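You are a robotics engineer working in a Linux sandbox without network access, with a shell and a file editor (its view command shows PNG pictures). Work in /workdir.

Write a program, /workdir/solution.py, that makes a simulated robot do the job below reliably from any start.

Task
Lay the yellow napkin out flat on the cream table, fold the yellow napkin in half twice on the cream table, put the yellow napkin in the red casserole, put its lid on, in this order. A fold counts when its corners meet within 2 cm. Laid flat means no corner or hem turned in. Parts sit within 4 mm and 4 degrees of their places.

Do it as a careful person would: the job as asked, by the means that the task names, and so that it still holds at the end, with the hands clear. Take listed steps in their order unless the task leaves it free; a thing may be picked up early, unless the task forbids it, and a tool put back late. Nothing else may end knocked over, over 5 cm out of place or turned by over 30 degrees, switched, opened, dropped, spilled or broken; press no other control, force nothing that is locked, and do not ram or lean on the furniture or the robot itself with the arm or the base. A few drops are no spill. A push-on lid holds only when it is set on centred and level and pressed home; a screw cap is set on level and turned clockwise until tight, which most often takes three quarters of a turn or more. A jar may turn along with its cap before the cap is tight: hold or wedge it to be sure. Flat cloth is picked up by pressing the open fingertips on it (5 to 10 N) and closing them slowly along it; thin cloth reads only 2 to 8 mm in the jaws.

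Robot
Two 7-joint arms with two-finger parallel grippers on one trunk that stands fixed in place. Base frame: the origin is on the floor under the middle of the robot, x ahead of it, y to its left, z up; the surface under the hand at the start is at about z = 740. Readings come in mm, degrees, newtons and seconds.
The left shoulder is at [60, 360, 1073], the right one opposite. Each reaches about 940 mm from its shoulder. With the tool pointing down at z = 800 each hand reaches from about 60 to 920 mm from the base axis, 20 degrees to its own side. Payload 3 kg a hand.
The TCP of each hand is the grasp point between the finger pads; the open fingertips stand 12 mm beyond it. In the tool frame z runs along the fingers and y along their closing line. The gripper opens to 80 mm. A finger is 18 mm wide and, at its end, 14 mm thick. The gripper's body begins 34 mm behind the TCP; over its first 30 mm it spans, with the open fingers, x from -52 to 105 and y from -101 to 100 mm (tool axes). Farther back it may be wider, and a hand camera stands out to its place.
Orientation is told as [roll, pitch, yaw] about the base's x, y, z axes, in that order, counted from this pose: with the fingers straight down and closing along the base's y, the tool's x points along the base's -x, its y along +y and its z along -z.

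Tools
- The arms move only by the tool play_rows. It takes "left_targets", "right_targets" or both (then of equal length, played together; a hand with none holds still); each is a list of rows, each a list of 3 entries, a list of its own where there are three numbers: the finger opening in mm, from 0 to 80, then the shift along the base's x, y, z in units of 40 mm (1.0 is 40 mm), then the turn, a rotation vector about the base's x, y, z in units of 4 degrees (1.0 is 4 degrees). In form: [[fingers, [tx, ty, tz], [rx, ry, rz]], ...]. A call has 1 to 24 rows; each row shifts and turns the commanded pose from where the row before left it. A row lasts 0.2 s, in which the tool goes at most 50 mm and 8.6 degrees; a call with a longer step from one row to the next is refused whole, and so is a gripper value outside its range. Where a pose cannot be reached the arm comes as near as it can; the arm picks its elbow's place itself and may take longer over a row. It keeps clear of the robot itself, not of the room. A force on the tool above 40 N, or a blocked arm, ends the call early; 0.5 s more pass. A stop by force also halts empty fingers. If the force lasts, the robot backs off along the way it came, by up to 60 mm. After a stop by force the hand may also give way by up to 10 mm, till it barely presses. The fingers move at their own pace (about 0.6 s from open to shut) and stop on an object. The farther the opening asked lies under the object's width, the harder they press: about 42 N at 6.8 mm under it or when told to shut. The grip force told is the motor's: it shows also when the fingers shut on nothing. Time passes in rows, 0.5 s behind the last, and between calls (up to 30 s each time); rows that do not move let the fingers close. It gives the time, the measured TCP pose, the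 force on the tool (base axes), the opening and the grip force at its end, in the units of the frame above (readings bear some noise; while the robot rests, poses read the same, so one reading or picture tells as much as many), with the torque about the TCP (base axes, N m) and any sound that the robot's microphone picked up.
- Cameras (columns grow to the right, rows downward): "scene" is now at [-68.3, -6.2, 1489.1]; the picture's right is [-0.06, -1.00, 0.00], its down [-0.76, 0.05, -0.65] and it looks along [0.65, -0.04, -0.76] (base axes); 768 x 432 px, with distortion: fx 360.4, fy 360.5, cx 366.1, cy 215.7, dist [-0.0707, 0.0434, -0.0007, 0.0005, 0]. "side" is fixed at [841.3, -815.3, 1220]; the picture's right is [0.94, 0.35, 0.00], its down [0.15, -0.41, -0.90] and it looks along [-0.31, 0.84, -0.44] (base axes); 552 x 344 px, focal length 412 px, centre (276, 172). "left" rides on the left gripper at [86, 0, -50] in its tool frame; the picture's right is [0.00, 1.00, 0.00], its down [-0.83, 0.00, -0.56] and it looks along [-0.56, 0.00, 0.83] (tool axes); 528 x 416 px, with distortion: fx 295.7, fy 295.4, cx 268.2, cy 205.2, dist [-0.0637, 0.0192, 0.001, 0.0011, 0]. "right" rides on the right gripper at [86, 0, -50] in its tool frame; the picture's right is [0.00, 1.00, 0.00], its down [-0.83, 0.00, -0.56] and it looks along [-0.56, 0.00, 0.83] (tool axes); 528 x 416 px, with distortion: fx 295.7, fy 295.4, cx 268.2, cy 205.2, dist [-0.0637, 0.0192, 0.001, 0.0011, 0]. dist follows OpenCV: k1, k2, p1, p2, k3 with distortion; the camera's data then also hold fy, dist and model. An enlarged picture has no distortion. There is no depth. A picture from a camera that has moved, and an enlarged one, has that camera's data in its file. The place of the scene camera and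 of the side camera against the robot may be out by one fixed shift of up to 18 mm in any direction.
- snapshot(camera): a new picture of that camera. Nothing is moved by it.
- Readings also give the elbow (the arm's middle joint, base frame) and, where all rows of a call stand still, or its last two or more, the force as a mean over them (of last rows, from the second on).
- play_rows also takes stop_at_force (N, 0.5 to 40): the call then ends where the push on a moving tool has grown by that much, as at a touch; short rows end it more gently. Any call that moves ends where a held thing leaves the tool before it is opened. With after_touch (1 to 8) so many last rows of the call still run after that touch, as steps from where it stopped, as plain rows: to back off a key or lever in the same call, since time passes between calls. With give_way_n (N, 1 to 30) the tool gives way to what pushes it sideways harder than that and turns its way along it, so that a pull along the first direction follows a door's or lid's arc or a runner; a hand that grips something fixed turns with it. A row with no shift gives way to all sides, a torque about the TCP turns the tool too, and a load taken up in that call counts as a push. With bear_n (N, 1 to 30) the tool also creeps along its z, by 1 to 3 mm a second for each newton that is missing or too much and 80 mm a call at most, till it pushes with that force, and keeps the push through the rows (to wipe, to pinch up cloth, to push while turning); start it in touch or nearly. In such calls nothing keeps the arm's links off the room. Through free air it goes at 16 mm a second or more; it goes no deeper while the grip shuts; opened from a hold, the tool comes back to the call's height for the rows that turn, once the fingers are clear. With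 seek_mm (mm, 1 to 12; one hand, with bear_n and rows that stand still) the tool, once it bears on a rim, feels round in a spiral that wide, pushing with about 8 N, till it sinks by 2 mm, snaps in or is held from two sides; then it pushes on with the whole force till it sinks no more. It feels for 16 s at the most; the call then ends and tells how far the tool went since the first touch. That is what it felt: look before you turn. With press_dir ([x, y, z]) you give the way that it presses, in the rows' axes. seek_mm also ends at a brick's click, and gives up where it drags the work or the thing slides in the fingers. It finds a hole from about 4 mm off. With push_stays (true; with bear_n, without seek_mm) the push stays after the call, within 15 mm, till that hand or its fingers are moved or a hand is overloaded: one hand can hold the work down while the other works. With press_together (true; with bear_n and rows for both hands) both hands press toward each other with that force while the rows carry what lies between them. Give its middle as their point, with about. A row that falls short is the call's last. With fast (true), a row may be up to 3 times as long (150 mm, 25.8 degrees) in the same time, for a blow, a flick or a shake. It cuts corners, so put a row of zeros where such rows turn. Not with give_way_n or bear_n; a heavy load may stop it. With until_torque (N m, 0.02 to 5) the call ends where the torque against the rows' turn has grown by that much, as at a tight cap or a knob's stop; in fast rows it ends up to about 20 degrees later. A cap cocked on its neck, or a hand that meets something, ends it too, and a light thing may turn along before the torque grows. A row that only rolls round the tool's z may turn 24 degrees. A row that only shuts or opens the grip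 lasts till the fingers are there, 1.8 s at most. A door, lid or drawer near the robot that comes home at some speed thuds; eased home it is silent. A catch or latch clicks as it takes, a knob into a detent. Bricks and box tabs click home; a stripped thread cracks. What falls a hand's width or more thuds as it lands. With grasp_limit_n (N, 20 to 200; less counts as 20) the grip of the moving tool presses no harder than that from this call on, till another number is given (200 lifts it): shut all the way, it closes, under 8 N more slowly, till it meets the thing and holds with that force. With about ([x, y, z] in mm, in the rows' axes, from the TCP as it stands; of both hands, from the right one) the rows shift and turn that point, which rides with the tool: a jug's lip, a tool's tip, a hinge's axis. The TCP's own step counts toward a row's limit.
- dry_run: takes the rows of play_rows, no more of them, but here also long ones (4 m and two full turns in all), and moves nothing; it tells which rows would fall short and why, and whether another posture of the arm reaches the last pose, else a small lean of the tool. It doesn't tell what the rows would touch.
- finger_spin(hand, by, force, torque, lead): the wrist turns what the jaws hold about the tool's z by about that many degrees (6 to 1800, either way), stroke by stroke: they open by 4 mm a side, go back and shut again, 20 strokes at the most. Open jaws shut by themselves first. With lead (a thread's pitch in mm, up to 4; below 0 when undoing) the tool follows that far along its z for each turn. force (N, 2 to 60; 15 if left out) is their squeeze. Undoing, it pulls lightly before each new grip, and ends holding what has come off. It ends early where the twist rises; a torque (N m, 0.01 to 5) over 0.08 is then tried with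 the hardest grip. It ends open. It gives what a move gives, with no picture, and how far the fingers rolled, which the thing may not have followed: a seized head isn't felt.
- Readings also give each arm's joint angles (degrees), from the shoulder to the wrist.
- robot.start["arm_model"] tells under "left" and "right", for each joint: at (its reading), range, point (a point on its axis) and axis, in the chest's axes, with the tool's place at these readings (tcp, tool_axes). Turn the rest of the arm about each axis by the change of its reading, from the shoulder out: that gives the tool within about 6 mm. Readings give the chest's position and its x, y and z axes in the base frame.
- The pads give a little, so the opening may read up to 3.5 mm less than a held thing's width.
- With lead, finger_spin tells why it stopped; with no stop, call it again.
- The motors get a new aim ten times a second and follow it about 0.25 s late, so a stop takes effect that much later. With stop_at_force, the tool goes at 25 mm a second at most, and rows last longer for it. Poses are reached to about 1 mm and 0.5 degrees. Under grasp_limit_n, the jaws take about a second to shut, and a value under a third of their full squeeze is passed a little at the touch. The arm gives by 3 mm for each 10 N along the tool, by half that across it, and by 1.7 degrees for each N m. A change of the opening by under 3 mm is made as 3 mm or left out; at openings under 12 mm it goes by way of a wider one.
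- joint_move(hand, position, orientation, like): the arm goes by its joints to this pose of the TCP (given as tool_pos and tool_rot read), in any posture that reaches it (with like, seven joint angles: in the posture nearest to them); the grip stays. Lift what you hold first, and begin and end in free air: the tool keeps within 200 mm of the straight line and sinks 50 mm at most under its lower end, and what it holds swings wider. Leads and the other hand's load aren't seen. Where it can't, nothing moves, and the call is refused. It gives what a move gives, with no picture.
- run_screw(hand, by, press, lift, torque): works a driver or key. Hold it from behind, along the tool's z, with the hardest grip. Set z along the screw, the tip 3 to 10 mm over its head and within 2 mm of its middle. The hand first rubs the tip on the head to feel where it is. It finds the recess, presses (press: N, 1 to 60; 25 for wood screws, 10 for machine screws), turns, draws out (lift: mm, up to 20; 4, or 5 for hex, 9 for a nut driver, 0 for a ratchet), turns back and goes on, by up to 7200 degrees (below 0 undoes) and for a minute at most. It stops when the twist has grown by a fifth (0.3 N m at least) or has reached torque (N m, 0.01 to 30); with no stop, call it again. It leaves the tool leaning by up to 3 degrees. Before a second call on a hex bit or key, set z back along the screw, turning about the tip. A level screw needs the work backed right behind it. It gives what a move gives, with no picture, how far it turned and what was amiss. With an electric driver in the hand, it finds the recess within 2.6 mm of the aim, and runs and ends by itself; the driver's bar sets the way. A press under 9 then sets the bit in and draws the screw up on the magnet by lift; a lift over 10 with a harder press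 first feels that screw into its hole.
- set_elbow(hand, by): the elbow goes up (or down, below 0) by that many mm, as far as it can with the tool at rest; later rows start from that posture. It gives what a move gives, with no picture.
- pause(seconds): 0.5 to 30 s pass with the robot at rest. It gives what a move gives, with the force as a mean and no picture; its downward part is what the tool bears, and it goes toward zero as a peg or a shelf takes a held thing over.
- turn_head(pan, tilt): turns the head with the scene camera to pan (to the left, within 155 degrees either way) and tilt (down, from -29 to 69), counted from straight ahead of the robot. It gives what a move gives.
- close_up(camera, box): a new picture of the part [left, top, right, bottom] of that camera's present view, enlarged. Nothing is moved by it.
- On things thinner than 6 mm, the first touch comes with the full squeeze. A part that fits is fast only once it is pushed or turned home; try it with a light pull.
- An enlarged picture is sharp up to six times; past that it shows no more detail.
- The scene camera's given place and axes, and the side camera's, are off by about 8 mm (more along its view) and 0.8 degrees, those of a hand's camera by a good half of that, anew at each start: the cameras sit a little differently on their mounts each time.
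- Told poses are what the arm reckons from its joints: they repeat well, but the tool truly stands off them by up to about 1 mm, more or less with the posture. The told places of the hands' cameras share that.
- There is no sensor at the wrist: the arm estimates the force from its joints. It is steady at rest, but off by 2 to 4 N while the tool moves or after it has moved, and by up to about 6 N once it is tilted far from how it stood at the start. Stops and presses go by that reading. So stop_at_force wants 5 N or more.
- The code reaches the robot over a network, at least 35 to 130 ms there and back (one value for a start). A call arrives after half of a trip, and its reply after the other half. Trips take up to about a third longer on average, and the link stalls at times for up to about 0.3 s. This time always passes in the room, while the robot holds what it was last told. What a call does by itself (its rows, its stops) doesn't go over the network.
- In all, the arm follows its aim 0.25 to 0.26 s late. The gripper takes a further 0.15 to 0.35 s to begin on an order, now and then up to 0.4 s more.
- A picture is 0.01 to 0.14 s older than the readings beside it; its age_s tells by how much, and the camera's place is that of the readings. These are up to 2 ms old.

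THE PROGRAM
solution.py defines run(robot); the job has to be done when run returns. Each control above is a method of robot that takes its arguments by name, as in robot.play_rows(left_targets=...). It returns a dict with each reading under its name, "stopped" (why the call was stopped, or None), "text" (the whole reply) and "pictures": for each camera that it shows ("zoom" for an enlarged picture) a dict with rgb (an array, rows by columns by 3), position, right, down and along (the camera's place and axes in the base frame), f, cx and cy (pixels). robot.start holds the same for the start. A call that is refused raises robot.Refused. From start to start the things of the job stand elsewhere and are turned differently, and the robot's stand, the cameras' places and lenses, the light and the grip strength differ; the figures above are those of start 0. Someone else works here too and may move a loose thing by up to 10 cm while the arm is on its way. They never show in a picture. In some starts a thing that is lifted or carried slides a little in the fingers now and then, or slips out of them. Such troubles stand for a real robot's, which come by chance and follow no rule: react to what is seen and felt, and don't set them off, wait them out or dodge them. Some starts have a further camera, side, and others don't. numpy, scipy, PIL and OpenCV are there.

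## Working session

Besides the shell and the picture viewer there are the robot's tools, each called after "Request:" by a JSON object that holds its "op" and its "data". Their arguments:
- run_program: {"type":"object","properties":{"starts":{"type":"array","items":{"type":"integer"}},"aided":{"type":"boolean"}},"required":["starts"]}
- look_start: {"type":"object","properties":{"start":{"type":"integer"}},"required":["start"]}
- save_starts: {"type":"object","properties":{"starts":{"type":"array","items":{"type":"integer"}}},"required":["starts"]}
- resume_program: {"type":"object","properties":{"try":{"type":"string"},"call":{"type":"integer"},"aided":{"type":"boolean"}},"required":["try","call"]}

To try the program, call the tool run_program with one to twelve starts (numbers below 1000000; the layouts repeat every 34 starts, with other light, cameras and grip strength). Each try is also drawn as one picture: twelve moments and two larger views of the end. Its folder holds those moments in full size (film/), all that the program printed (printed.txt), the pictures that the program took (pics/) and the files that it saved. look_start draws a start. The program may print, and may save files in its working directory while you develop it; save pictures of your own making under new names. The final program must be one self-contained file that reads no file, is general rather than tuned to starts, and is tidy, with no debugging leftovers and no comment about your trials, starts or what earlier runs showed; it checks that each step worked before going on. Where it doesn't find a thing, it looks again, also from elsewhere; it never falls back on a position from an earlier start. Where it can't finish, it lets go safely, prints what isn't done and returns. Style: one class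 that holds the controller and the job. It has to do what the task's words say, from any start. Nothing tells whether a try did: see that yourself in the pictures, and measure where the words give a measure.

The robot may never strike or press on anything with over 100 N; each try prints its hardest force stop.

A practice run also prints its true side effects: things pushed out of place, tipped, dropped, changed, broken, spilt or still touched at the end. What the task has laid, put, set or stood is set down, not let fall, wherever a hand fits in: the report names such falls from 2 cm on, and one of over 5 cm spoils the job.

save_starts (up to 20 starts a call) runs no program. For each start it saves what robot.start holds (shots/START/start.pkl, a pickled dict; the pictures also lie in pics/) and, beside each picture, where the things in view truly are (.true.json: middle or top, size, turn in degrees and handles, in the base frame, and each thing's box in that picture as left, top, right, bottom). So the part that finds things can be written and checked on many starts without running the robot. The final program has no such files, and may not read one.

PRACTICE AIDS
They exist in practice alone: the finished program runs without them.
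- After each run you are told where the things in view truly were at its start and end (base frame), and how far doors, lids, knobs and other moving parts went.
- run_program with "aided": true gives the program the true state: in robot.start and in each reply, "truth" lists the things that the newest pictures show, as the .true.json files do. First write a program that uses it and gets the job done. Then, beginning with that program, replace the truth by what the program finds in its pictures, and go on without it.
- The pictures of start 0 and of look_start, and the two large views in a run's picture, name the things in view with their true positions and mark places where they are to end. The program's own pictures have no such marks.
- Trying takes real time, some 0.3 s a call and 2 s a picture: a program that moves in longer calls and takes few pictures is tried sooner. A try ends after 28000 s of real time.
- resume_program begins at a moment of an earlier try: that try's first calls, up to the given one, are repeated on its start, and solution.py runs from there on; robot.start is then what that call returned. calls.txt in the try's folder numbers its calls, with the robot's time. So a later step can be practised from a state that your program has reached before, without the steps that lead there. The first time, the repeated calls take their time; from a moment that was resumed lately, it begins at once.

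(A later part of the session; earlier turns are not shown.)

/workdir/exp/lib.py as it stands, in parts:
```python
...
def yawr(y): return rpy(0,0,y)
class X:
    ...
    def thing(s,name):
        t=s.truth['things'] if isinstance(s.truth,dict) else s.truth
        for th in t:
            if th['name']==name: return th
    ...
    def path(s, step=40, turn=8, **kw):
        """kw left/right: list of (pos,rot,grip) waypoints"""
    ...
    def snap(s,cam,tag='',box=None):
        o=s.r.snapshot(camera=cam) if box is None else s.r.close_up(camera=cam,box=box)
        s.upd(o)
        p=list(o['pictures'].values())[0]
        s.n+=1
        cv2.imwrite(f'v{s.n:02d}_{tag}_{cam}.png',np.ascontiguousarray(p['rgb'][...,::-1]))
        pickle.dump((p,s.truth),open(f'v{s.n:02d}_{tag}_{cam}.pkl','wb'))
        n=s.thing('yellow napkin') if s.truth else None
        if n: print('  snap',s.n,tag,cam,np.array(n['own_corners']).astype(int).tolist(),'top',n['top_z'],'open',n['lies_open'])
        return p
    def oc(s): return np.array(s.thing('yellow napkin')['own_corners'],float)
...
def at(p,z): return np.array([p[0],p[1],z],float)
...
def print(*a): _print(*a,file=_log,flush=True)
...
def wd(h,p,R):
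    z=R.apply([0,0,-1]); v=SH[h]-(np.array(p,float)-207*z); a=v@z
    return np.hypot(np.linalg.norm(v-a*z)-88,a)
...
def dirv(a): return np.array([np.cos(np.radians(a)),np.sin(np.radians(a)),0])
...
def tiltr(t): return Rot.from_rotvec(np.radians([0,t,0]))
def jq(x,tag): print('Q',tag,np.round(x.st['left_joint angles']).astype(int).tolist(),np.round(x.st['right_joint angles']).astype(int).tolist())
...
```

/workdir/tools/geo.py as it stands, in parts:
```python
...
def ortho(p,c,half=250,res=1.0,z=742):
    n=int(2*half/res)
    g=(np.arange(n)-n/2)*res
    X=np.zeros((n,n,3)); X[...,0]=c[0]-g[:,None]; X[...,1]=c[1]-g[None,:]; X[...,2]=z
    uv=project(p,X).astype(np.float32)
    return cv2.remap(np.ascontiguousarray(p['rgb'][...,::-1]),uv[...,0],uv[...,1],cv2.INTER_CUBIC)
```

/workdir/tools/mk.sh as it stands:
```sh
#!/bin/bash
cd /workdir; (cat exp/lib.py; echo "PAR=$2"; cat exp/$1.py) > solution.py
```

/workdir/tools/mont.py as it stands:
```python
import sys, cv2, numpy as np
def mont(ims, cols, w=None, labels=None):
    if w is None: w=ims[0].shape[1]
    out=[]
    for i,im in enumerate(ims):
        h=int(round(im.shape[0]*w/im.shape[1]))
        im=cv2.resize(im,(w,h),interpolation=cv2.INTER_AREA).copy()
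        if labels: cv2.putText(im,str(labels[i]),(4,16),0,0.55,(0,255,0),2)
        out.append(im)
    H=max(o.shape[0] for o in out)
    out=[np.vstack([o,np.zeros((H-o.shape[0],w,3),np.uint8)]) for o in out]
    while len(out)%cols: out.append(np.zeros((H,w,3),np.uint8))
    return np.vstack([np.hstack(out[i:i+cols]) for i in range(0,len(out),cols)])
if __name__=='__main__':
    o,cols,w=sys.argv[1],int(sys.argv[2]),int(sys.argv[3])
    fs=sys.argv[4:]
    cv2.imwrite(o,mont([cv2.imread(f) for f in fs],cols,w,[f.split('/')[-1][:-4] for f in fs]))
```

View /workdir/view/m0.png

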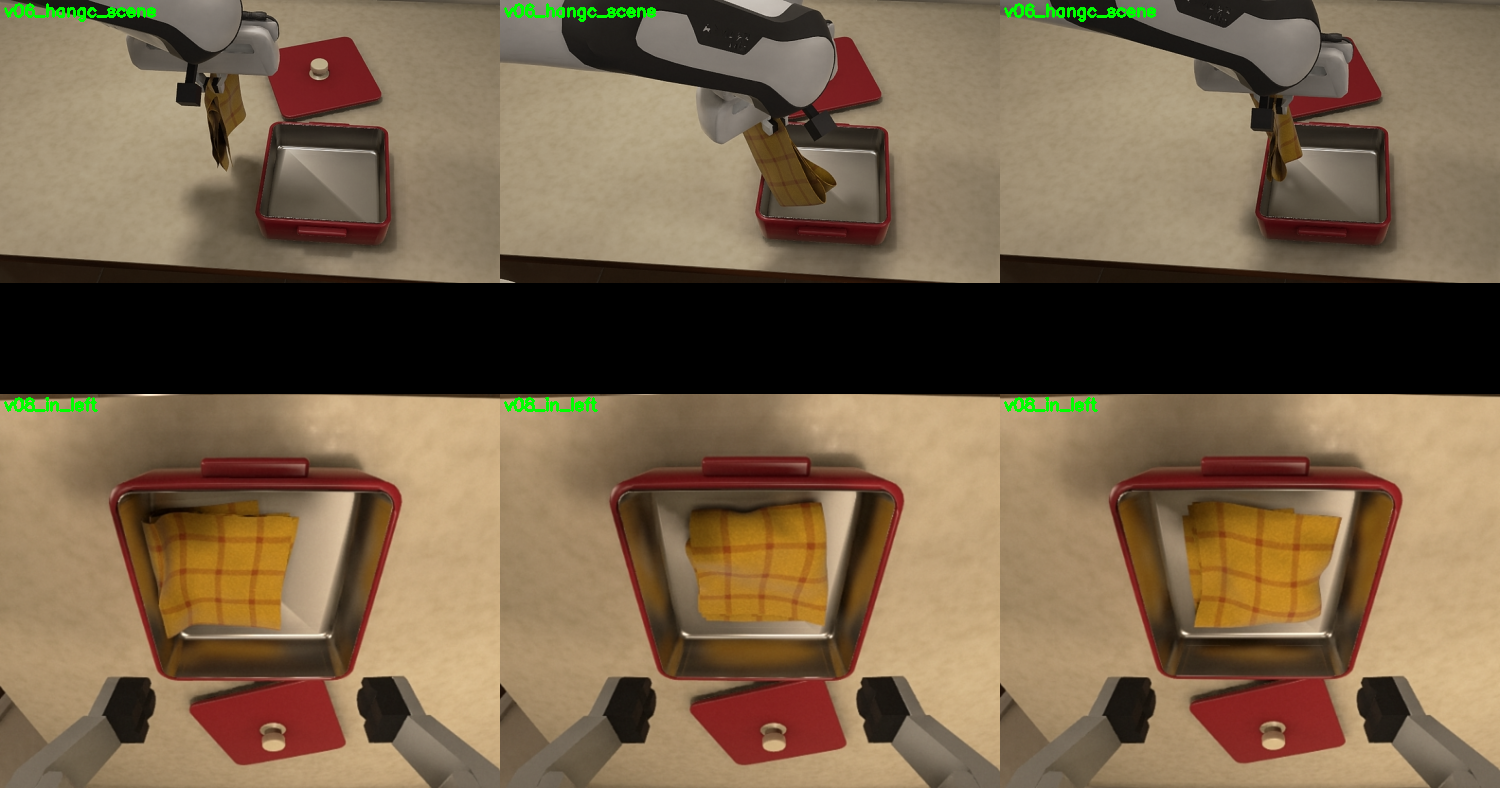

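```bash
cd /workdir; tools/mk.sh e36 "[[465,30],dict(mode='B')]"
```

```text
(no output)
```

Request:
{"op": "resume_program", "data": {"try": "063_start22", "call": 74, "aided": true}}

```text
start 22: the program ran to its end; ended at 198 s after 27 calls; force stops 0; side effects: none; picture: runs/067_start22/film.png
truly, at the start (base frame, mm): yellow napkin middle [732.0, -226.0, 746.0], its own corners [[667.0, -249.0, 741.0], [575.0, -351.0, 742.0], [735.0, -163.0, 743.0], [906.0, -119.0, 749.0]], 55% lying open; cream table top [697.0, 395.0, 740.0], turned -90.0 degrees; hot box top [465.0, 30.0, 748.0], turned -90.0 degrees; red casserole lid middle [819.0, 113.0, 763.0], turned 107.0 degrees; red casserole middle [465.0, 30.0, 775.0], turned -90.0 degrees
truly, at the end (base frame, mm): yellow napkin middle [466.0, 32.0, 757.0], its own corners [[521.0, -38.0, 751.0], [523.0, -31.0, 754.0], [534.0, -32.0, 752.0], [529.0, -35.0, 752.0]], 25% lying open; cream table top [697.0, 395.0, 740.0], turned -90.0 degrees; hot box top [465.0, 30.0, 748.0], turned -90.0 degrees; red casserole lid middle [819.0, 113.0, 763.0], turned 107.0 degrees; red casserole middle [465.0, 30.0, 775.0], turned -90.0 degrees
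```

```bash
cd /workdir; tools/mk.sh e36 "[[415,-120],dict(mode='B')]"
```

```text
(no output)
```

Request:
{"op": "resume_program", "data": {"try": "063_start5", "call": 70, "aided": true}}

```text
start 5: the program ran to its end; ended at 184 s after 27 calls; force stops 0; side effects: none; picture: runs/068_start5/film.png
truly, at the start (base frame, mm): yellow napkin middle [658.0, -383.0, 745.0], its own corners [[579.0, -384.0, 741.0], [490.0, -491.0, 742.0], [665.0, -320.0, 743.0], [847.0, -307.0, 751.0]], 54% lying open; cream table top [648.0, 245.0, 740.0], turned -90.0 degrees; hot box top [415.0, -120.0, 748.0], turned -90.0 degrees; red casserole lid middle [789.0, -56.0, 763.0], turned 97.0 degrees; red casserole middle [415.0, -120.0, 775.0], turned -90.0 degrees
truly, at the end (base frame, mm): yellow napkin middle [413.0, -116.0, 758.0], its own corners [[472.0, -182.0, 751.0], [474.0, -173.0, 753.0], [482.0, -183.0, 749.0], [478.0, -182.0, 750.0]], 24% lying open; cream table top [648.0, 245.0, 740.0], turned -90.0 degrees; hot box top [415.0, -120.0, 748.0], turned -90.0 degrees; red casserole lid middle [789.0, -56.0, 763.0], turned 97.0 degrees; red casserole middle [415.0, -120.0, 775.0], turned -90.0 degrees
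```

```bash
cd /workdir; tools/mk.sh e36 "[[415,-70],dict(mode='B')]"
```

```text
(no output)
```

Request:
{"op": "resume_program", "data": {"try": "063_start3", "call": 69, "aided": true}}

```text
start 3: the program ran to its end; ended at 191 s after 27 calls; force stops 0; side effects: none; picture: runs/069_start3/film.png
truly, at the start (base frame, mm): yellow napkin middle [592.0, -320.0, 746.0], its own corners [[512.0, -321.0, 741.0], [416.0, -415.0, 743.0], [607.0, -256.0, 753.0], [785.0, -259.0, 754.0]], 53% lying open; cream table top [647.0, 295.0, 740.0], turned -90.0 degrees; hot box top [415.0, -70.0, 748.0], turned -90.0 degrees; red casserole lid middle [771.0, -47.0, 763.0], turned 113.0 degrees; red casserole middle [415.0, -70.0, 775.0], turned -90.0 degrees
truly, at the end (base frame, mm): yellow napkin middle [419.0, -64.0, 758.0], its own corners [[467.0, -138.0, 750.0], [470.0, -131.0, 752.0], [475.0, -139.0, 749.0], [469.0, -139.0, 749.0]], 25% lying open; cream table top [647.0, 295.0, 740.0], turned -90.0 degrees; hot box top [415.0, -70.0, 748.0], turned -90.0 degrees; red casserole lid middle [771.0, -47.0, 763.0], turned 113.0 degrees; red casserole middle [415.0, -70.0, 775.0], turned -90.0 degrees
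```

```bash
cd /workdir; for r in 067 068 069; do grep -E "^(e_|gap|hang|down|end|spread|EXC|NOTE|STOP|Q)" runs/${r}_*/log.txt | cut -c1-130; done; python3 tools/mont.py view/m0.png 3 400 runs/06[789]_*/*_sq_left.png runs/06[789]_*/*_in_left.png
```

```text
e_ [[-39, -5, -8], [-34, 3, -17], [-33, 5, 0], [-40, 1, -6]] top 758.0 gap 80.0 80.0 N 0 0 z 900.5 1050.7
gap 3.7
hang [[-73, 64, 276], [-72, 73, 277], [-64, 72, 268], [-69, 67, 276]] top 1018.0 gap 3.4 80.0 N 33 0 z 997.6 1050.7
down [[23, -31, 62], [24, -22, 62], [32, -23, 54], [27, -28, 61]] top 803.0 gap 3.4 80.0 N 33 0 z 783.5 1050.7
end [[56, -68, 10], [58, -61, 13], [69, -62, 11], [64, -65, 11]] top 782.0 gap 80.0 80.0 N 0 0 z 959.0 1050.6
spread 14
e_ [[-38, -3, -6], [-31, 2, -17], [-37, 1, -3], [-40, -1, -5]] top 755.0 gap 79.6 80.1 N 0 0 z 900.7 1049.7
gap 3.5
hang [[-73, 66, 273], [-71, 74, 274], [-68, 69, 272], [-71, 67, 275]] top 1016.0 gap 3.3 80.1 N 37 0 z 997.3 1049.8
down [[24, -28, 58], [26, -21, 60], [29, -25, 58], [26, -27, 61]] top 802.0 gap 3.3 80.1 N 37 0 z 783.3 1049.8
end [[57, -62, 10], [59, -53, 12], [67, -63, 8], [63, -62, 9]] top 794.0 gap 79.6 80.1 N 0 0 z 961.2 1050.0
spread 13
e_ [[-38, -3, -4], [-31, 2, -17], [-32, 5, -1], [-38, -3, -3]] top 758.0 gap 79.9 79.9 N 0 0 z 900.8 1049.6
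gap 3.8
hang [[-73, 64, 273], [-72, 71, 275], [-66, 69, 269], [-73, 64, 274]] top 1016.0 gap 3.2 79.9 N 22 0 z 998.0 1049.5
down [[24, -30, 58], [24, -23, 60], [30, -25, 55], [24, -31, 59]] top 801.0 gap 3.2 79.9 N 22 0 z 783.8 1049.6
end [[52, -68, 9], [55, -61, 11], [60, -69, 8], [54, -69, 8]] top 779.0 gap 79.9 79.9 N 0 0 z 960.0 1049.5
spread 10
```

View /workdir/view/m0.png

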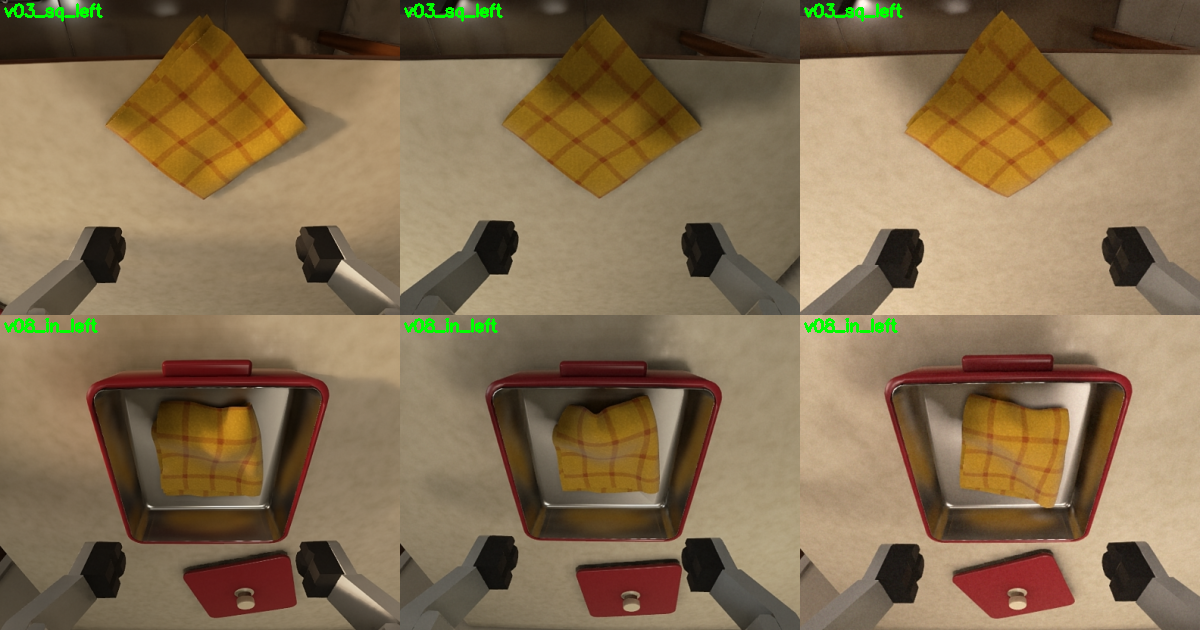

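```bash
cd /workdir; python3 - <<'EOF'
import sys,glob,pickle; sys.path.insert(0,'tools')
from mont import *; from geo import *
ims=[];lab=[]
for f in sorted(glob.glob('runs/062_*/v02_tri_left.pkl'))[:8]:
    p,t=pickle.load(open(f,'rb')); t=t['things'] if isinstance(t,dict) else t
    n=[th for th in t if 'napkin' in th['name']][0]; oc=np.array(n['own_corners']); print(oc.astype(int).tolist())
    c=np.array(n['centre']); half=220; res=1.1; im=ortho(p,c,half,res)
    for i,q in enumerate(oc):
        u=(int((half-(q[1]-c[1]))/res),int((half-(q[0]-c[0]))/res)); cv2.circle(im,u,3,(255,0,0),1); cv2.putText(im,str(i),u,0,0.5,(255,0,0),1)
    ims.append(im[:330]); lab.append(f.split('/')[1])
for f in sorted(glob.glob('runs/062_*/v01_hang_left.pkl')):
    p,t=pickle.load(open(f,'rb')); t=t['things'] if isinstance(t,dict) else t
    n=[th for th in t if 'napkin' in th['name']][0]; oc=np.array(n['own_corners']); print(oc[np.argmin(oc[:,2])],end=' ')
    if len(ims)<12: ims.append(np.ascontiguousarray(p['rgb'][...,::-1])); lab.append('')
cv2.imwrite('view/m0.png',mont(ims,4,400,lab))
EOF
```

```text
[[451, 441, 741], [397, 250, 748], [588, 428, 741], [371, 624, 748]]
[[447, 415, 741], [397, 210, 741], [578, 390, 741], [354, 579, 741]]
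[[370, 312, 741], [346, 210, 741], [523, 399, 741], [294, 560, 756]]
[[392, 416, 741], [347, 210, 741], [527, 392, 741], [302, 579, 741]]
[[460, 446, 741], [397, 254, 741], [578, 442, 741], [352, 619, 758]]
[[407, 417, 741], [397, 206, 748], [578, 393, 741], [357, 583, 741]]
[[396, 417, 741], [347, 210, 741], [528, 390, 741], [304, 578, 741]]
[[412, 402, 741], [347, 210, 741], [528, 392, 741], [299, 578, 741]]
[527. -91. 932.] [515. -44. 935.] [522. -88. 932.] [512. -42. 934.] [522. -84. 931.] [516. -70. 931.] [512. -44. 934.] [511. -46. 935.] [518. -52. 934.] [502. -88. 931.] [514. -45. 935.] [506. -45. 935.] 
```

View /workdir/view/m0.png

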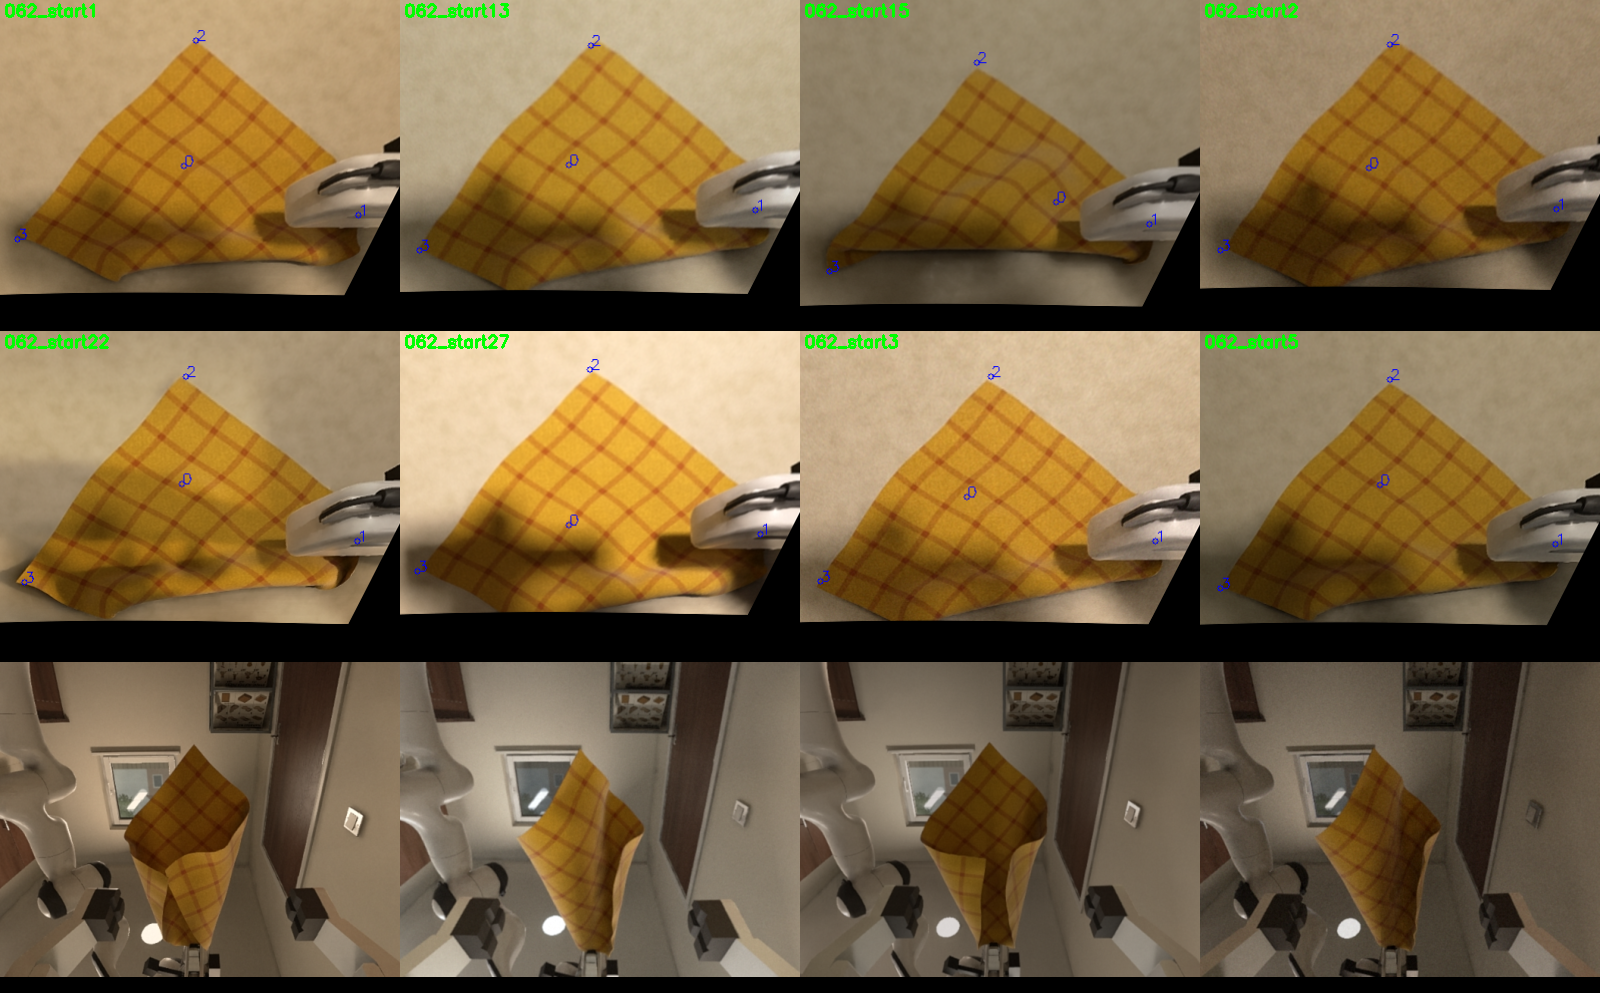

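```bash
cd /workdir; tail -14 runs/063_start1/log.txt | grep -v "  snap" | cut -c1-200; tail -14 runs/063_start22/log.txt | grep -v "  snap" | cut -c1-170; python3 tools/mont.py view/m0.png 3 500 runs/063_start1/v1[89]*.png runs/063_start1/v2[0134]*.png
```

```text
knob l 202 [776, 61, 772] F [-4, 1, 6] gap 37.2 27 
lift l 204 [774, 61, 860] F [0, 0, -3] gap 37.2 27 
{'name': 'red casserole lid', 'centre': [774.0, 61.0, 851.0], 'size': [222.0, 222.0, 46.0], 'yaw': 110.0, 'tilt': 0, 'foot_top_z': [827.0, 875.0]}
{'name': 'red casserole lid', 'centre': [465.0, 30.0, 856.0], 'size': [222.0, 222.0, 46.0], 'yaw': 90.0, 'tilt': 0, 'foot_top_z': [832.0, 879.0]}
down l 210 [465, 29, 833] F [-1, 0, -1] gap 37.0 27 stopped in row 5 (left hand): the force on the tool changed by as much
{'name': 'red casserole lid', 'centre': [465.0, 30.0, 824.0], 'size': [222.0, 222.0, 46.0], 'yaw': 90.0, 'tilt': 0, 'foot_top_z': [801.0, 847.0]}
{'name': 'red casserole lid', 'centre': [465.0, 30.0, 824.0], 'size': [222.0, 222.0, 46.0], 'yaw': 90.0, 'tilt': 0, 'foot_top_z': [801.0, 847.0]} {'name': 'red casserole', 'centre': [465.0, 30.0, 775.
knob l 198 [819, 113, 774] F [2, -2, 4] gap 36.9 33 
lift l 200 [819, 113, 860] F [1, -2, -2] gap 36.9 33 
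{'name': 'red casserole lid', 'centre': [820.0, 113.0, 849.0], 'size': [222.0, 222.0, 46.0], 'yaw': 107.0, 'tilt': 1, 'foot_top_z': [824.0, 875.0]}
{'name': 'red casserole lid', 'centre': [466.0, 30.0, 854.0], 'size': [222.0, 222.0, 46.0], 'yaw': 90.0, 'tilt': 1, 'foot_top_z': [829.0, 879.0]}
down l 207 [465, 30, 836] F [-1, -3, 0] gap 36.9 33 stopped in row 5 (left hand): the force on the tool changed by as much
{'name': 'red casserole lid', 'centre': [466.0, 30.0, 826.0], 'size': [222.0, 222.0, 46.0], 'yaw': 90.0, 'tilt': 1, 'foot_top_z': [801.0, 850.0]}
{'name': 'red casserole lid', 'centre': [466.0, 30.0, 824.0], 'size': [222.0, 222.0, 46.0], 'yaw': 90.0, 'tilt': 0, 'foot_top_z': [801.0, 847.0]} {'name': 'red casserole'
```

View /workdir/view/m0.png

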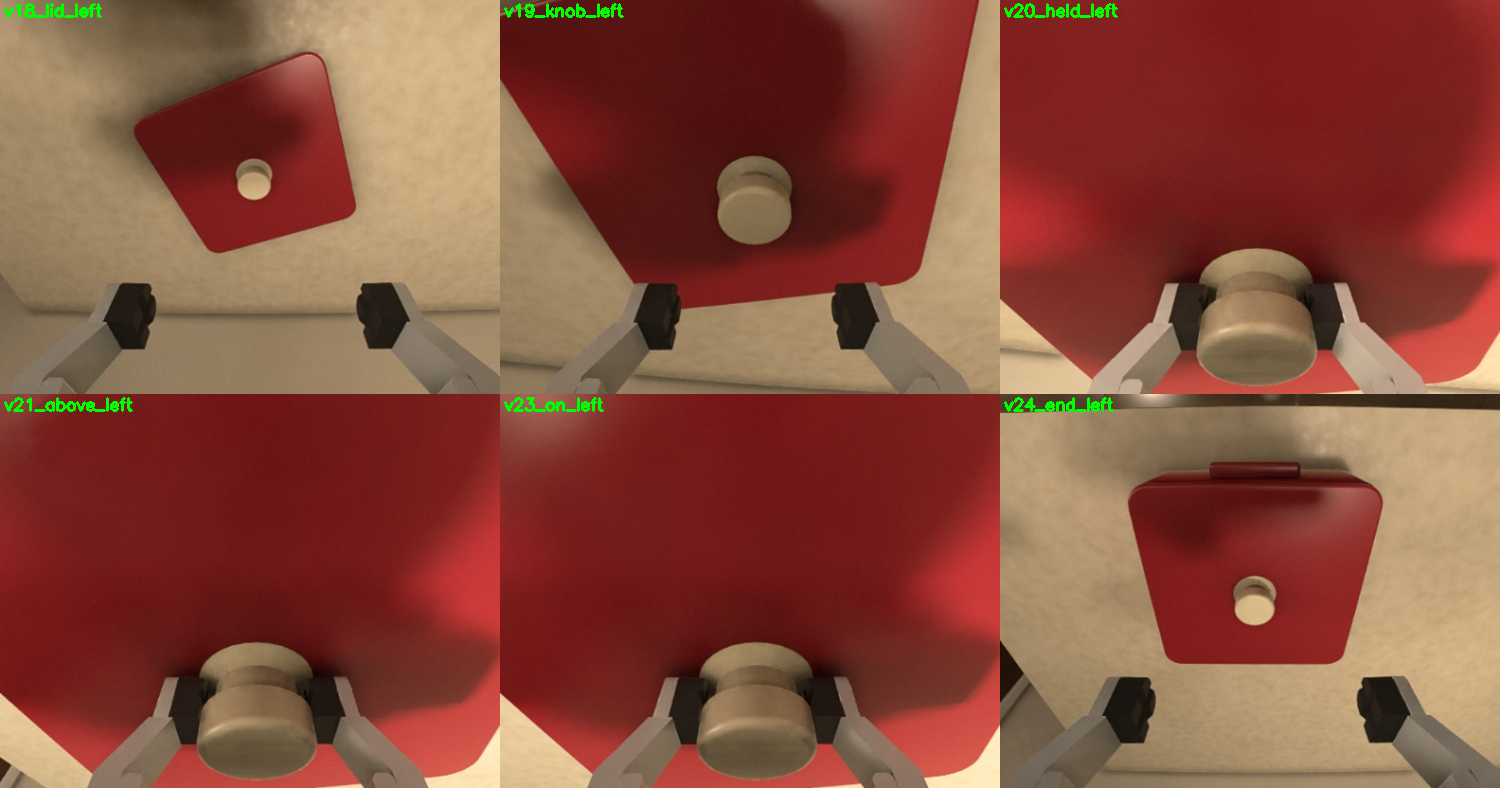

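```bash
cd /workdir; cat >> exp/lib.py <<'EOF'
def vpose(h,T,hh,yaw=0,t=26):
    for t in range(t,-30,-2):
        R=yawr(yaw)*tiltr(t); cam=np.array(T,float)+hh*(np.array([0,0,1])-np.tan(np.radians(26-t))*dirv(yaw)); p=cam-R.apply([-86,0,50])
        if wd(h,p,R)<680: break
    return p,R,80
EOF
cat > exp/e37.py <<'EOF'
def run(robot):
    x=X(robot); C=at(x.thing('red casserole')['centre'],810); Ld=np.array(x.thing('red casserole lid')['centre']); N=np.array(x.thing('yellow napkin')['centre']); oc=x.oc()
    PL=([450,480,1050],yawr(0)); PR=([450,-480,1050],yawr(0))
    x.path(left=[PL],right=[PR]); x.snap('scene','s')
    for k,(hh,yaw,t) in enumerate(((240,-70,10),(300,0,26),(240,70,10))):
        x.path(left=[vpose('left',C,hh,yaw,t)]); x.snap('left',f'c{k}'); jq(x,'l')
    x.path(left=[vpose('left',at(Ld,755),330)]); x.snap('left','lid')
    x.path(left=[PL]); 
    for k,(hh,yaw,t) in enumerate(((240,70,10),(300,0,26),(240,-70,10))):
        x.path(right=[vpose('right',C,hh,yaw,t)]); x.snap('right',f'c{k}'); jq(x,'r')
    x.path(right=[vpose('right',at(N,742),420)]); x.snap('right','nap')
    x.path(right=[vpose('right',at(oc[1],742),200)]); x.snap('right','cor')
EOF
tools/mk.sh e37 0
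```

```text
(no output)
```

Request:
{"op": "run_program", "data": {"starts": [35,36,39,56,61,42,43,49], "aided": true}}

```text
start 35: the program ran to its end; ended at 30 s after 21 calls; force stops 0; side effects: none; picture: runs/070_start35/film.png
truly, at the start (base frame, mm): yellow napkin middle [671.0, -247.0, 746.0], its own corners [[598.0, -236.0, 741.0], [480.0, -309.0, 743.0], [695.0, -187.0, 748.0], [873.0, -221.0, 750.0]], 53% lying open; cream table top [697.0, 395.0, 740.0], turned -90.0 degrees; hot box top [465.0, 30.0, 748.0], turned -90.0 degrees; red casserole lid middle [775.0, 61.0, 763.0], turned 111.0 degrees; red casserole middle [465.0, 30.0, 775.0], turned -90.0 degrees
truly, at the end (base frame, mm): yellow napkin middle [671.0, -247.0, 746.0], its own corners [[598.0, -236.0, 741.0], [480.0, -309.0, 743.0], [695.0, -187.0, 748.0], [873.0, -221.0, 750.0]], 53% lying open; cream table top [697.0, 395.0, 740.0], turned -90.0 degrees; hot box top [465.0, 30.0, 748.0], turned -90.0 degrees; red casserole lid middle [775.0, 61.0, 763.0], turned 111.0 degrees; red casserole middle [465.0, 30.0, 775.0], turned -90.0 degrees

start 36: the program ran to its end; ended at 31 s after 21 calls; force stops 0; side effects: none; picture: runs/070_start36/film.png
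truly, at the start (base frame, mm): yellow napkin middle [682.0, -289.0, 746.0], its own corners [[610.0, -296.0, 741.0], [518.0, -404.0, 743.0], [688.0, -223.0, 748.0], [869.0, -205.0, 749.0]], 54% lying open; cream table top [647.0, 345.0, 740.0], turned -90.0 degrees; hot box top [415.0, -20.0, 748.0], turned -90.0 degrees; red casserole lid middle [730.0, 27.0, 763.0], turned 17.0 degrees; red casserole middle [415.0, -20.0, 775.0], turned -90.0 degrees
truly, at the end (base frame, mm): yellow napkin middle [682.0, -289.0, 746.0], its own corners [[610.0, -296.0, 741.0], [518.0, -404.0, 743.0], [688.0, -223.0, 748.0], [869.0, -205.0, 749.0]], 54% lying open; cream table top [647.0, 345.0, 740.0], turned -90.0 degrees; hot box top [415.0, -20.0, 748.0], turned -90.0 degrees; red casserole lid middle [730.0, 27.0, 763.0], turned 17.0 degrees; red casserole middle [415.0, -20.0, 775.0], turned -90.0 degrees

start 39: the program ran to its end; ended at 30 s after 21 calls; force stops 0; side effects: none; picture: runs/070_start39/film.png
truly, at the start (base frame, mm): yellow napkin middle [658.0, -383.0, 745.0], its own corners [[579.0, -384.0, 741.0], [490.0, -491.0, 742.0], [665.0, -319.0, 743.0], [848.0, -306.0, 751.0]], 54% lying open; cream table top [647.0, 245.0, 740.0], turned -90.0 degrees; hot box top [415.0, -120.0, 748.0], turned -90.0 degrees; red casserole lid middle [789.0, -56.0, 763.0], turned 97.0 degrees; red casserole middle [415.0, -120.0, 775.0], turned -90.0 degrees
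truly, at the end (base frame, mm): yellow napkin middle [658.0, -383.0, 745.0], its own corners [[579.0, -384.0, 741.0], [490.0, -491.0, 742.0], [665.0, -319.0, 743.0], [848.0, -306.0, 751.0]], 54% lying open; cream table top [647.0, 245.0, 740.0], turned -90.0 degrees; hot box top [415.0, -120.0, 748.0], turned -90.0 degrees; red casserole lid middle [789.0, -56.0, 763.0], turned 97.0 degrees; red casserole middle [415.0, -120.0, 775.0], turned -90.0 degrees

start 56: the program ran to its end; ended at 31 s after 21 calls; force stops 0; side effects: none; picture: runs/070_start56/film.png
truly, at the start (base frame, mm): yellow napkin middle [732.0, -225.0, 746.0], its own corners [[667.0, -249.0, 741.0], [575.0, -351.0, 742.0], [735.0, -163.0, 743.0], [906.0, -118.0, 749.0]], 55% lying open; cream table top [697.0, 395.0, 740.0], turned -90.0 degrees; hot box top [465.0, 30.0, 748.0], turned -90.0 degrees; red casserole lid middle [819.0, 113.0, 763.0], turned 107.0 degrees; red casserole middle [465.0, 30.0, 775.0], turned -90.0 degrees
truly, at the end (base frame, mm): yellow napkin middle [732.0, -225.0, 746.0], its own corners [[667.0, -249.0, 741.0], [575.0, -351.0, 742.0], [735.0, -163.0, 743.0], [906.0, -118.0, 749.0]], 55% lying open; cream table top [697.0, 395.0, 740.0], turned -90.0 degrees; hot box top [465.0, 30.0, 748.0], turned -90.0 degrees; red casserole lid middle [819.0, 113.0, 763.0], turned 107.0 degrees; red casserole middle [465.0, 30.0, 775.0], turned -90.0 degrees

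start 61: the program ran to its end; ended at 30 s after 21 calls; force stops 0; side effects: none; picture: runs/070_start61/film.png
truly, at the start (base frame, mm): yellow napkin middle [718.0, -346.0, 746.0], its own corners [[643.0, -335.0, 741.0], [536.0, -429.0, 741.0], [720.0, -280.0, 744.0], [919.0, -304.0, 750.0]], 52% lying open; cream table top [697.0, 295.0, 740.0], turned -90.0 degrees; hot box top [465.0, -70.0, 748.0], turned -90.0 degrees; red casserole lid middle [784.0, -72.0, 763.0], turned -146.0 degrees; red casserole middle [465.0, -70.0, 775.0], turned -90.0 degrees
truly, at the end (base frame, mm): yellow napkin middle [718.0, -346.0, 746.0], its own corners [[643.0, -335.0, 741.0], [536.0, -429.0, 741.0], [720.0, -280.0, 744.0], [919.0, -304.0, 750.0]], 52% lying open; cream table top [697.0, 295.0, 740.0], turned -90.0 degrees; hot box top [465.0, -70.0, 748.0], turned -90.0 degrees; red casserole lid middle [784.0, -72.0, 763.0], turned -146.0 degrees; red casserole middle [465.0, -70.0, 775.0], turned -90.0 degrees

start 42: the program ran to its end; ended at 31 s after 21 calls; force stops 0; side effects: none; picture: runs/070_start42/film.png
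truly, at the start (base frame, mm): yellow napkin middle [687.0, -240.0, 746.0], its own corners [[611.0, -233.0, 741.0], [502.0, -316.0, 742.0], [705.0, -180.0, 743.0], [886.0, -194.0, 750.0]], 54% lying open; cream table top [647.0, 395.0, 740.0], turned -90.0 degrees; hot box top [415.0, 30.0, 748.0], turned -90.0 degrees; red casserole lid middle [723.0, 109.0, 763.0], turned -121.0 degrees; red casserole middle [415.0, 30.0, 775.0], turned -90.0 degrees
truly, at the end (base frame, mm): yellow napkin middle [687.0, -240.0, 746.0], its own corners [[611.0, -233.0, 741.0], [502.0, -316.0, 742.0], [705.0, -180.0, 743.0], [886.0, -194.0, 750.0]], 54% lying open; cream table top [647.0, 395.0, 740.0], turned -90.0 degrees; hot box top [415.0, 30.0, 748.0], turned -90.0 degrees; red casserole lid middle [723.0, 109.0, 763.0], turned -121.0 degrees; red casserole middle [415.0, 30.0, 775.0], turned -90.0 degrees

start 43: the program ran to its end; ended at 29 s after 21 calls; force stops 0; side effects: none; picture: runs/070_start43/film.png
truly, at the start (base frame, mm): yellow napkin middle [649.0, -285.0, 746.0], its own corners [[574.0, -272.0, 741.0], [458.0, -346.0, 743.0], [669.0, -223.0, 750.0], [851.0, -260.0, 750.0]], 53% lying open; cream table top [647.0, 345.0, 740.0], turned -90.0 degrees; hot box top [415.0, -20.0, 748.0], turned -90.0 degrees; red casserole lid middle [769.0, 88.0, 763.0], turned 63.0 degrees; red casserole middle [415.0, -20.0, 775.0], turned -90.0 degrees
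truly, at the end (base frame, mm): yellow napkin middle [649.0, -285.0, 746.0], its own corners [[574.0, -272.0, 741.0], [458.0, -346.0, 743.0], [669.0, -223.0, 750.0], [851.0, -260.0, 750.0]], 53% lying open; cream table top [647.0, 345.0, 740.0], turned -90.0 degrees; hot box top [415.0, -20.0, 748.0], turned -90.0 degrees; red casserole lid middle [769.0, 88.0, 763.0], turned 63.0 degrees; red casserole middle [415.0, -20.0, 775.0], turned -90.0 degrees

start 49: the program ran to its end; ended at 32 s after 21 calls; force stops 0; side effects: none; picture: runs/070_start49/film.png
truly, at the start (base frame, mm): yellow napkin middle [643.0, -280.0, 746.0], its own corners [[568.0, -278.0, 741.0], [465.0, -371.0, 741.0], [653.0, -218.0, 743.0], [839.0, -221.0, 750.0]], 54% lying open; cream table top [647.0, 345.0, 740.0], turned -90.0 degrees; hot box top [415.0, -20.0, 748.0], turned -90.0 degrees; red casserole lid middle [795.0, 36.0, 763.0], turned -127.0 degrees; red casserole middle [415.0, -20.0, 775.0], turned -90.0 degrees
truly, at the end (base frame, mm): yellow napkin middle [643.0, -280.0, 746.0], its own corners [[568.0, -278.0, 741.0], [465.0, -371.0, 741.0], [653.0, -218.0, 743.0], [839.0, -221.0, 750.0]], 54% lying open; cream table top [647.0, 345.0, 740.0], turned -90.0 degrees; hot box top [415.0, -20.0, 748.0], turned -90.0 degrees; red casserole lid middle [795.0, 36.0, 763.0], turned -127.0 degrees; red casserole middle [415.0, -20.0, 775.0], turned -90.0 degrees
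```

```bash
cd /workdir; grep -hE "NOTE|STOP|EXC" runs/070_*/log.txt | head; grep -h "^Q" runs/070_start39/log.txt; python3 tools/mont.py view/m0.png 5 380 runs/070_start39/v*.png runs/070_start56/v*.png
```

```text
Q l [33, 22, 24, 102, -12, 69, -8] [-7, -23, -10, 146, -4, 57, -14]
Q l [32, 29, 16, 84, 11, 86, 44] [-7, -23, -10, 146, -4, 57, -14]
Q l [42, 11, 9, 120, 10, 45, 114] [-7, -23, -10, 146, -4, 57, -14]
Q r [0, -24, -16, 146, -7, 57, -11] [22, -9, 14, 140, -4, 57, -31]
Q r [0, -24, -16, 146, -7, 57, -11] [16, 4, 10, 118, 11, 82, 22]
Q r [0, -24, -16, 146, -7, 57, -11] [15, -15, 16, 149, 20, 46, 87]
```

View /workdir/view/m0.png

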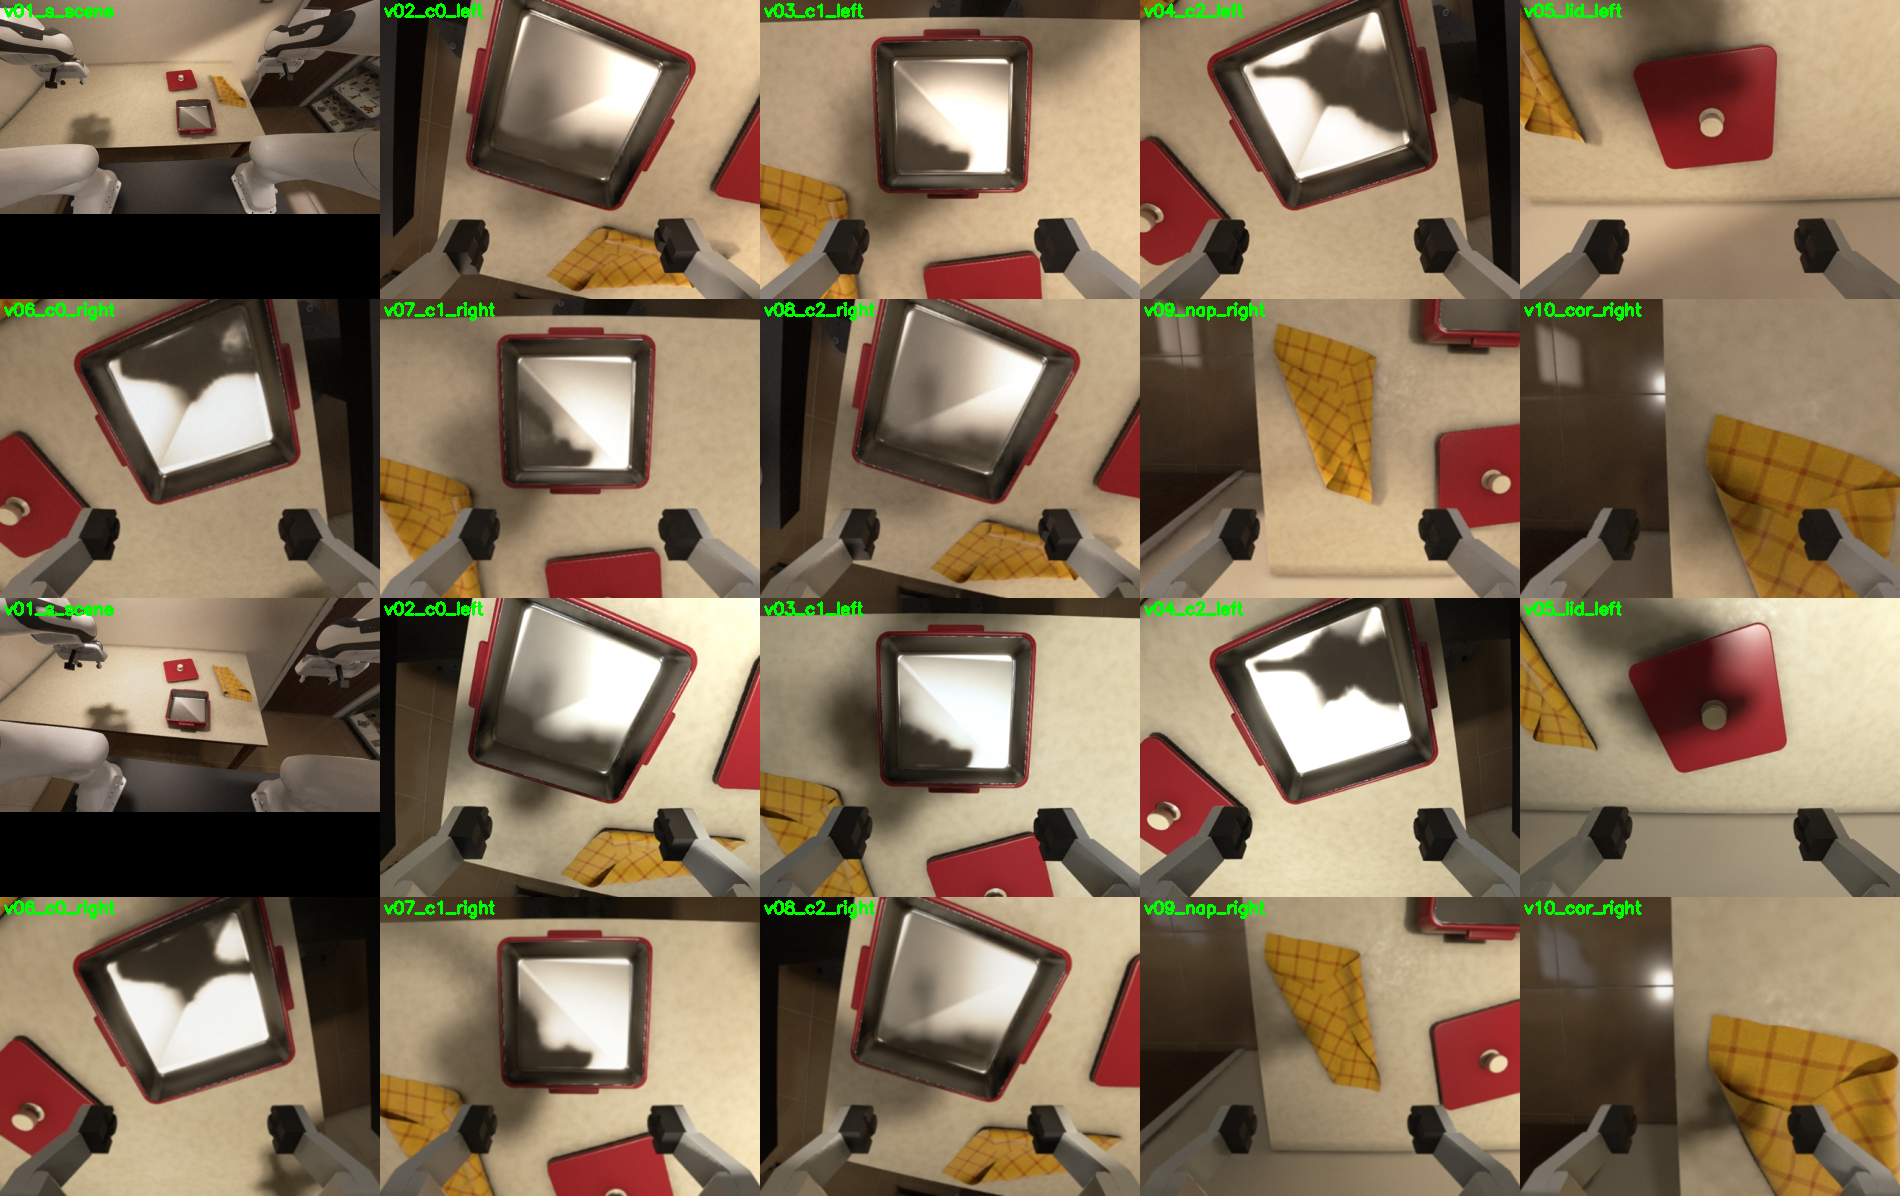

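```bash
cd /workdir; python3 - <<'EOF'
import sys,glob,pickle; sys.path.insert(0,'tools')
from mont import *; from geo import *
fs=['runs/070_start56/v09_nap_right.pkl','runs/070_start39/v01_s_scene.pkl','runs/067_start22/v03_sq_left.pkl','runs/062_start15/v02_tri_left.pkl','runs/062_start1/v01_hang_left.pkl','runs/070_start56/v05_lid_left.pkl']
ims=[]
for kind in 'yr':
  for f in fs:
    p,t=pickle.load(open(f,'rb')); c=cv2.GaussianBlur(p['rgb'].astype(np.float32),(0,0),0.8); s=c.sum(2)+20
    v=(c[...,1]-c[...,2])/s if kind=='y' else (c[...,0]-2*c[...,1]+c[...,2])/s
    lv=np.digitize(v,[.06,.1,.14,.18,.22,.26] if kind=='y' else [.04,.08,.12,.18,.25,.35])
    pal=np.array([[0,0,0],[90,90,90],[255,0,0],[0,200,0],[0,255,255],[0,140,255],[0,0,255]],np.uint8)
    ims.append(pal[lv])
cv2.imwrite('view/m0.png',mont(ims,6,300))
print(p.keys(), p['age_s'] if 'age_s' in p else '')
EOF
```

```text
dict_keys(['position', 'right', 'down', 'along', 'f', 'cx', 'cy', 'fy', 'dist', 'model', 'age_s', 'rgb']) 0.026
```

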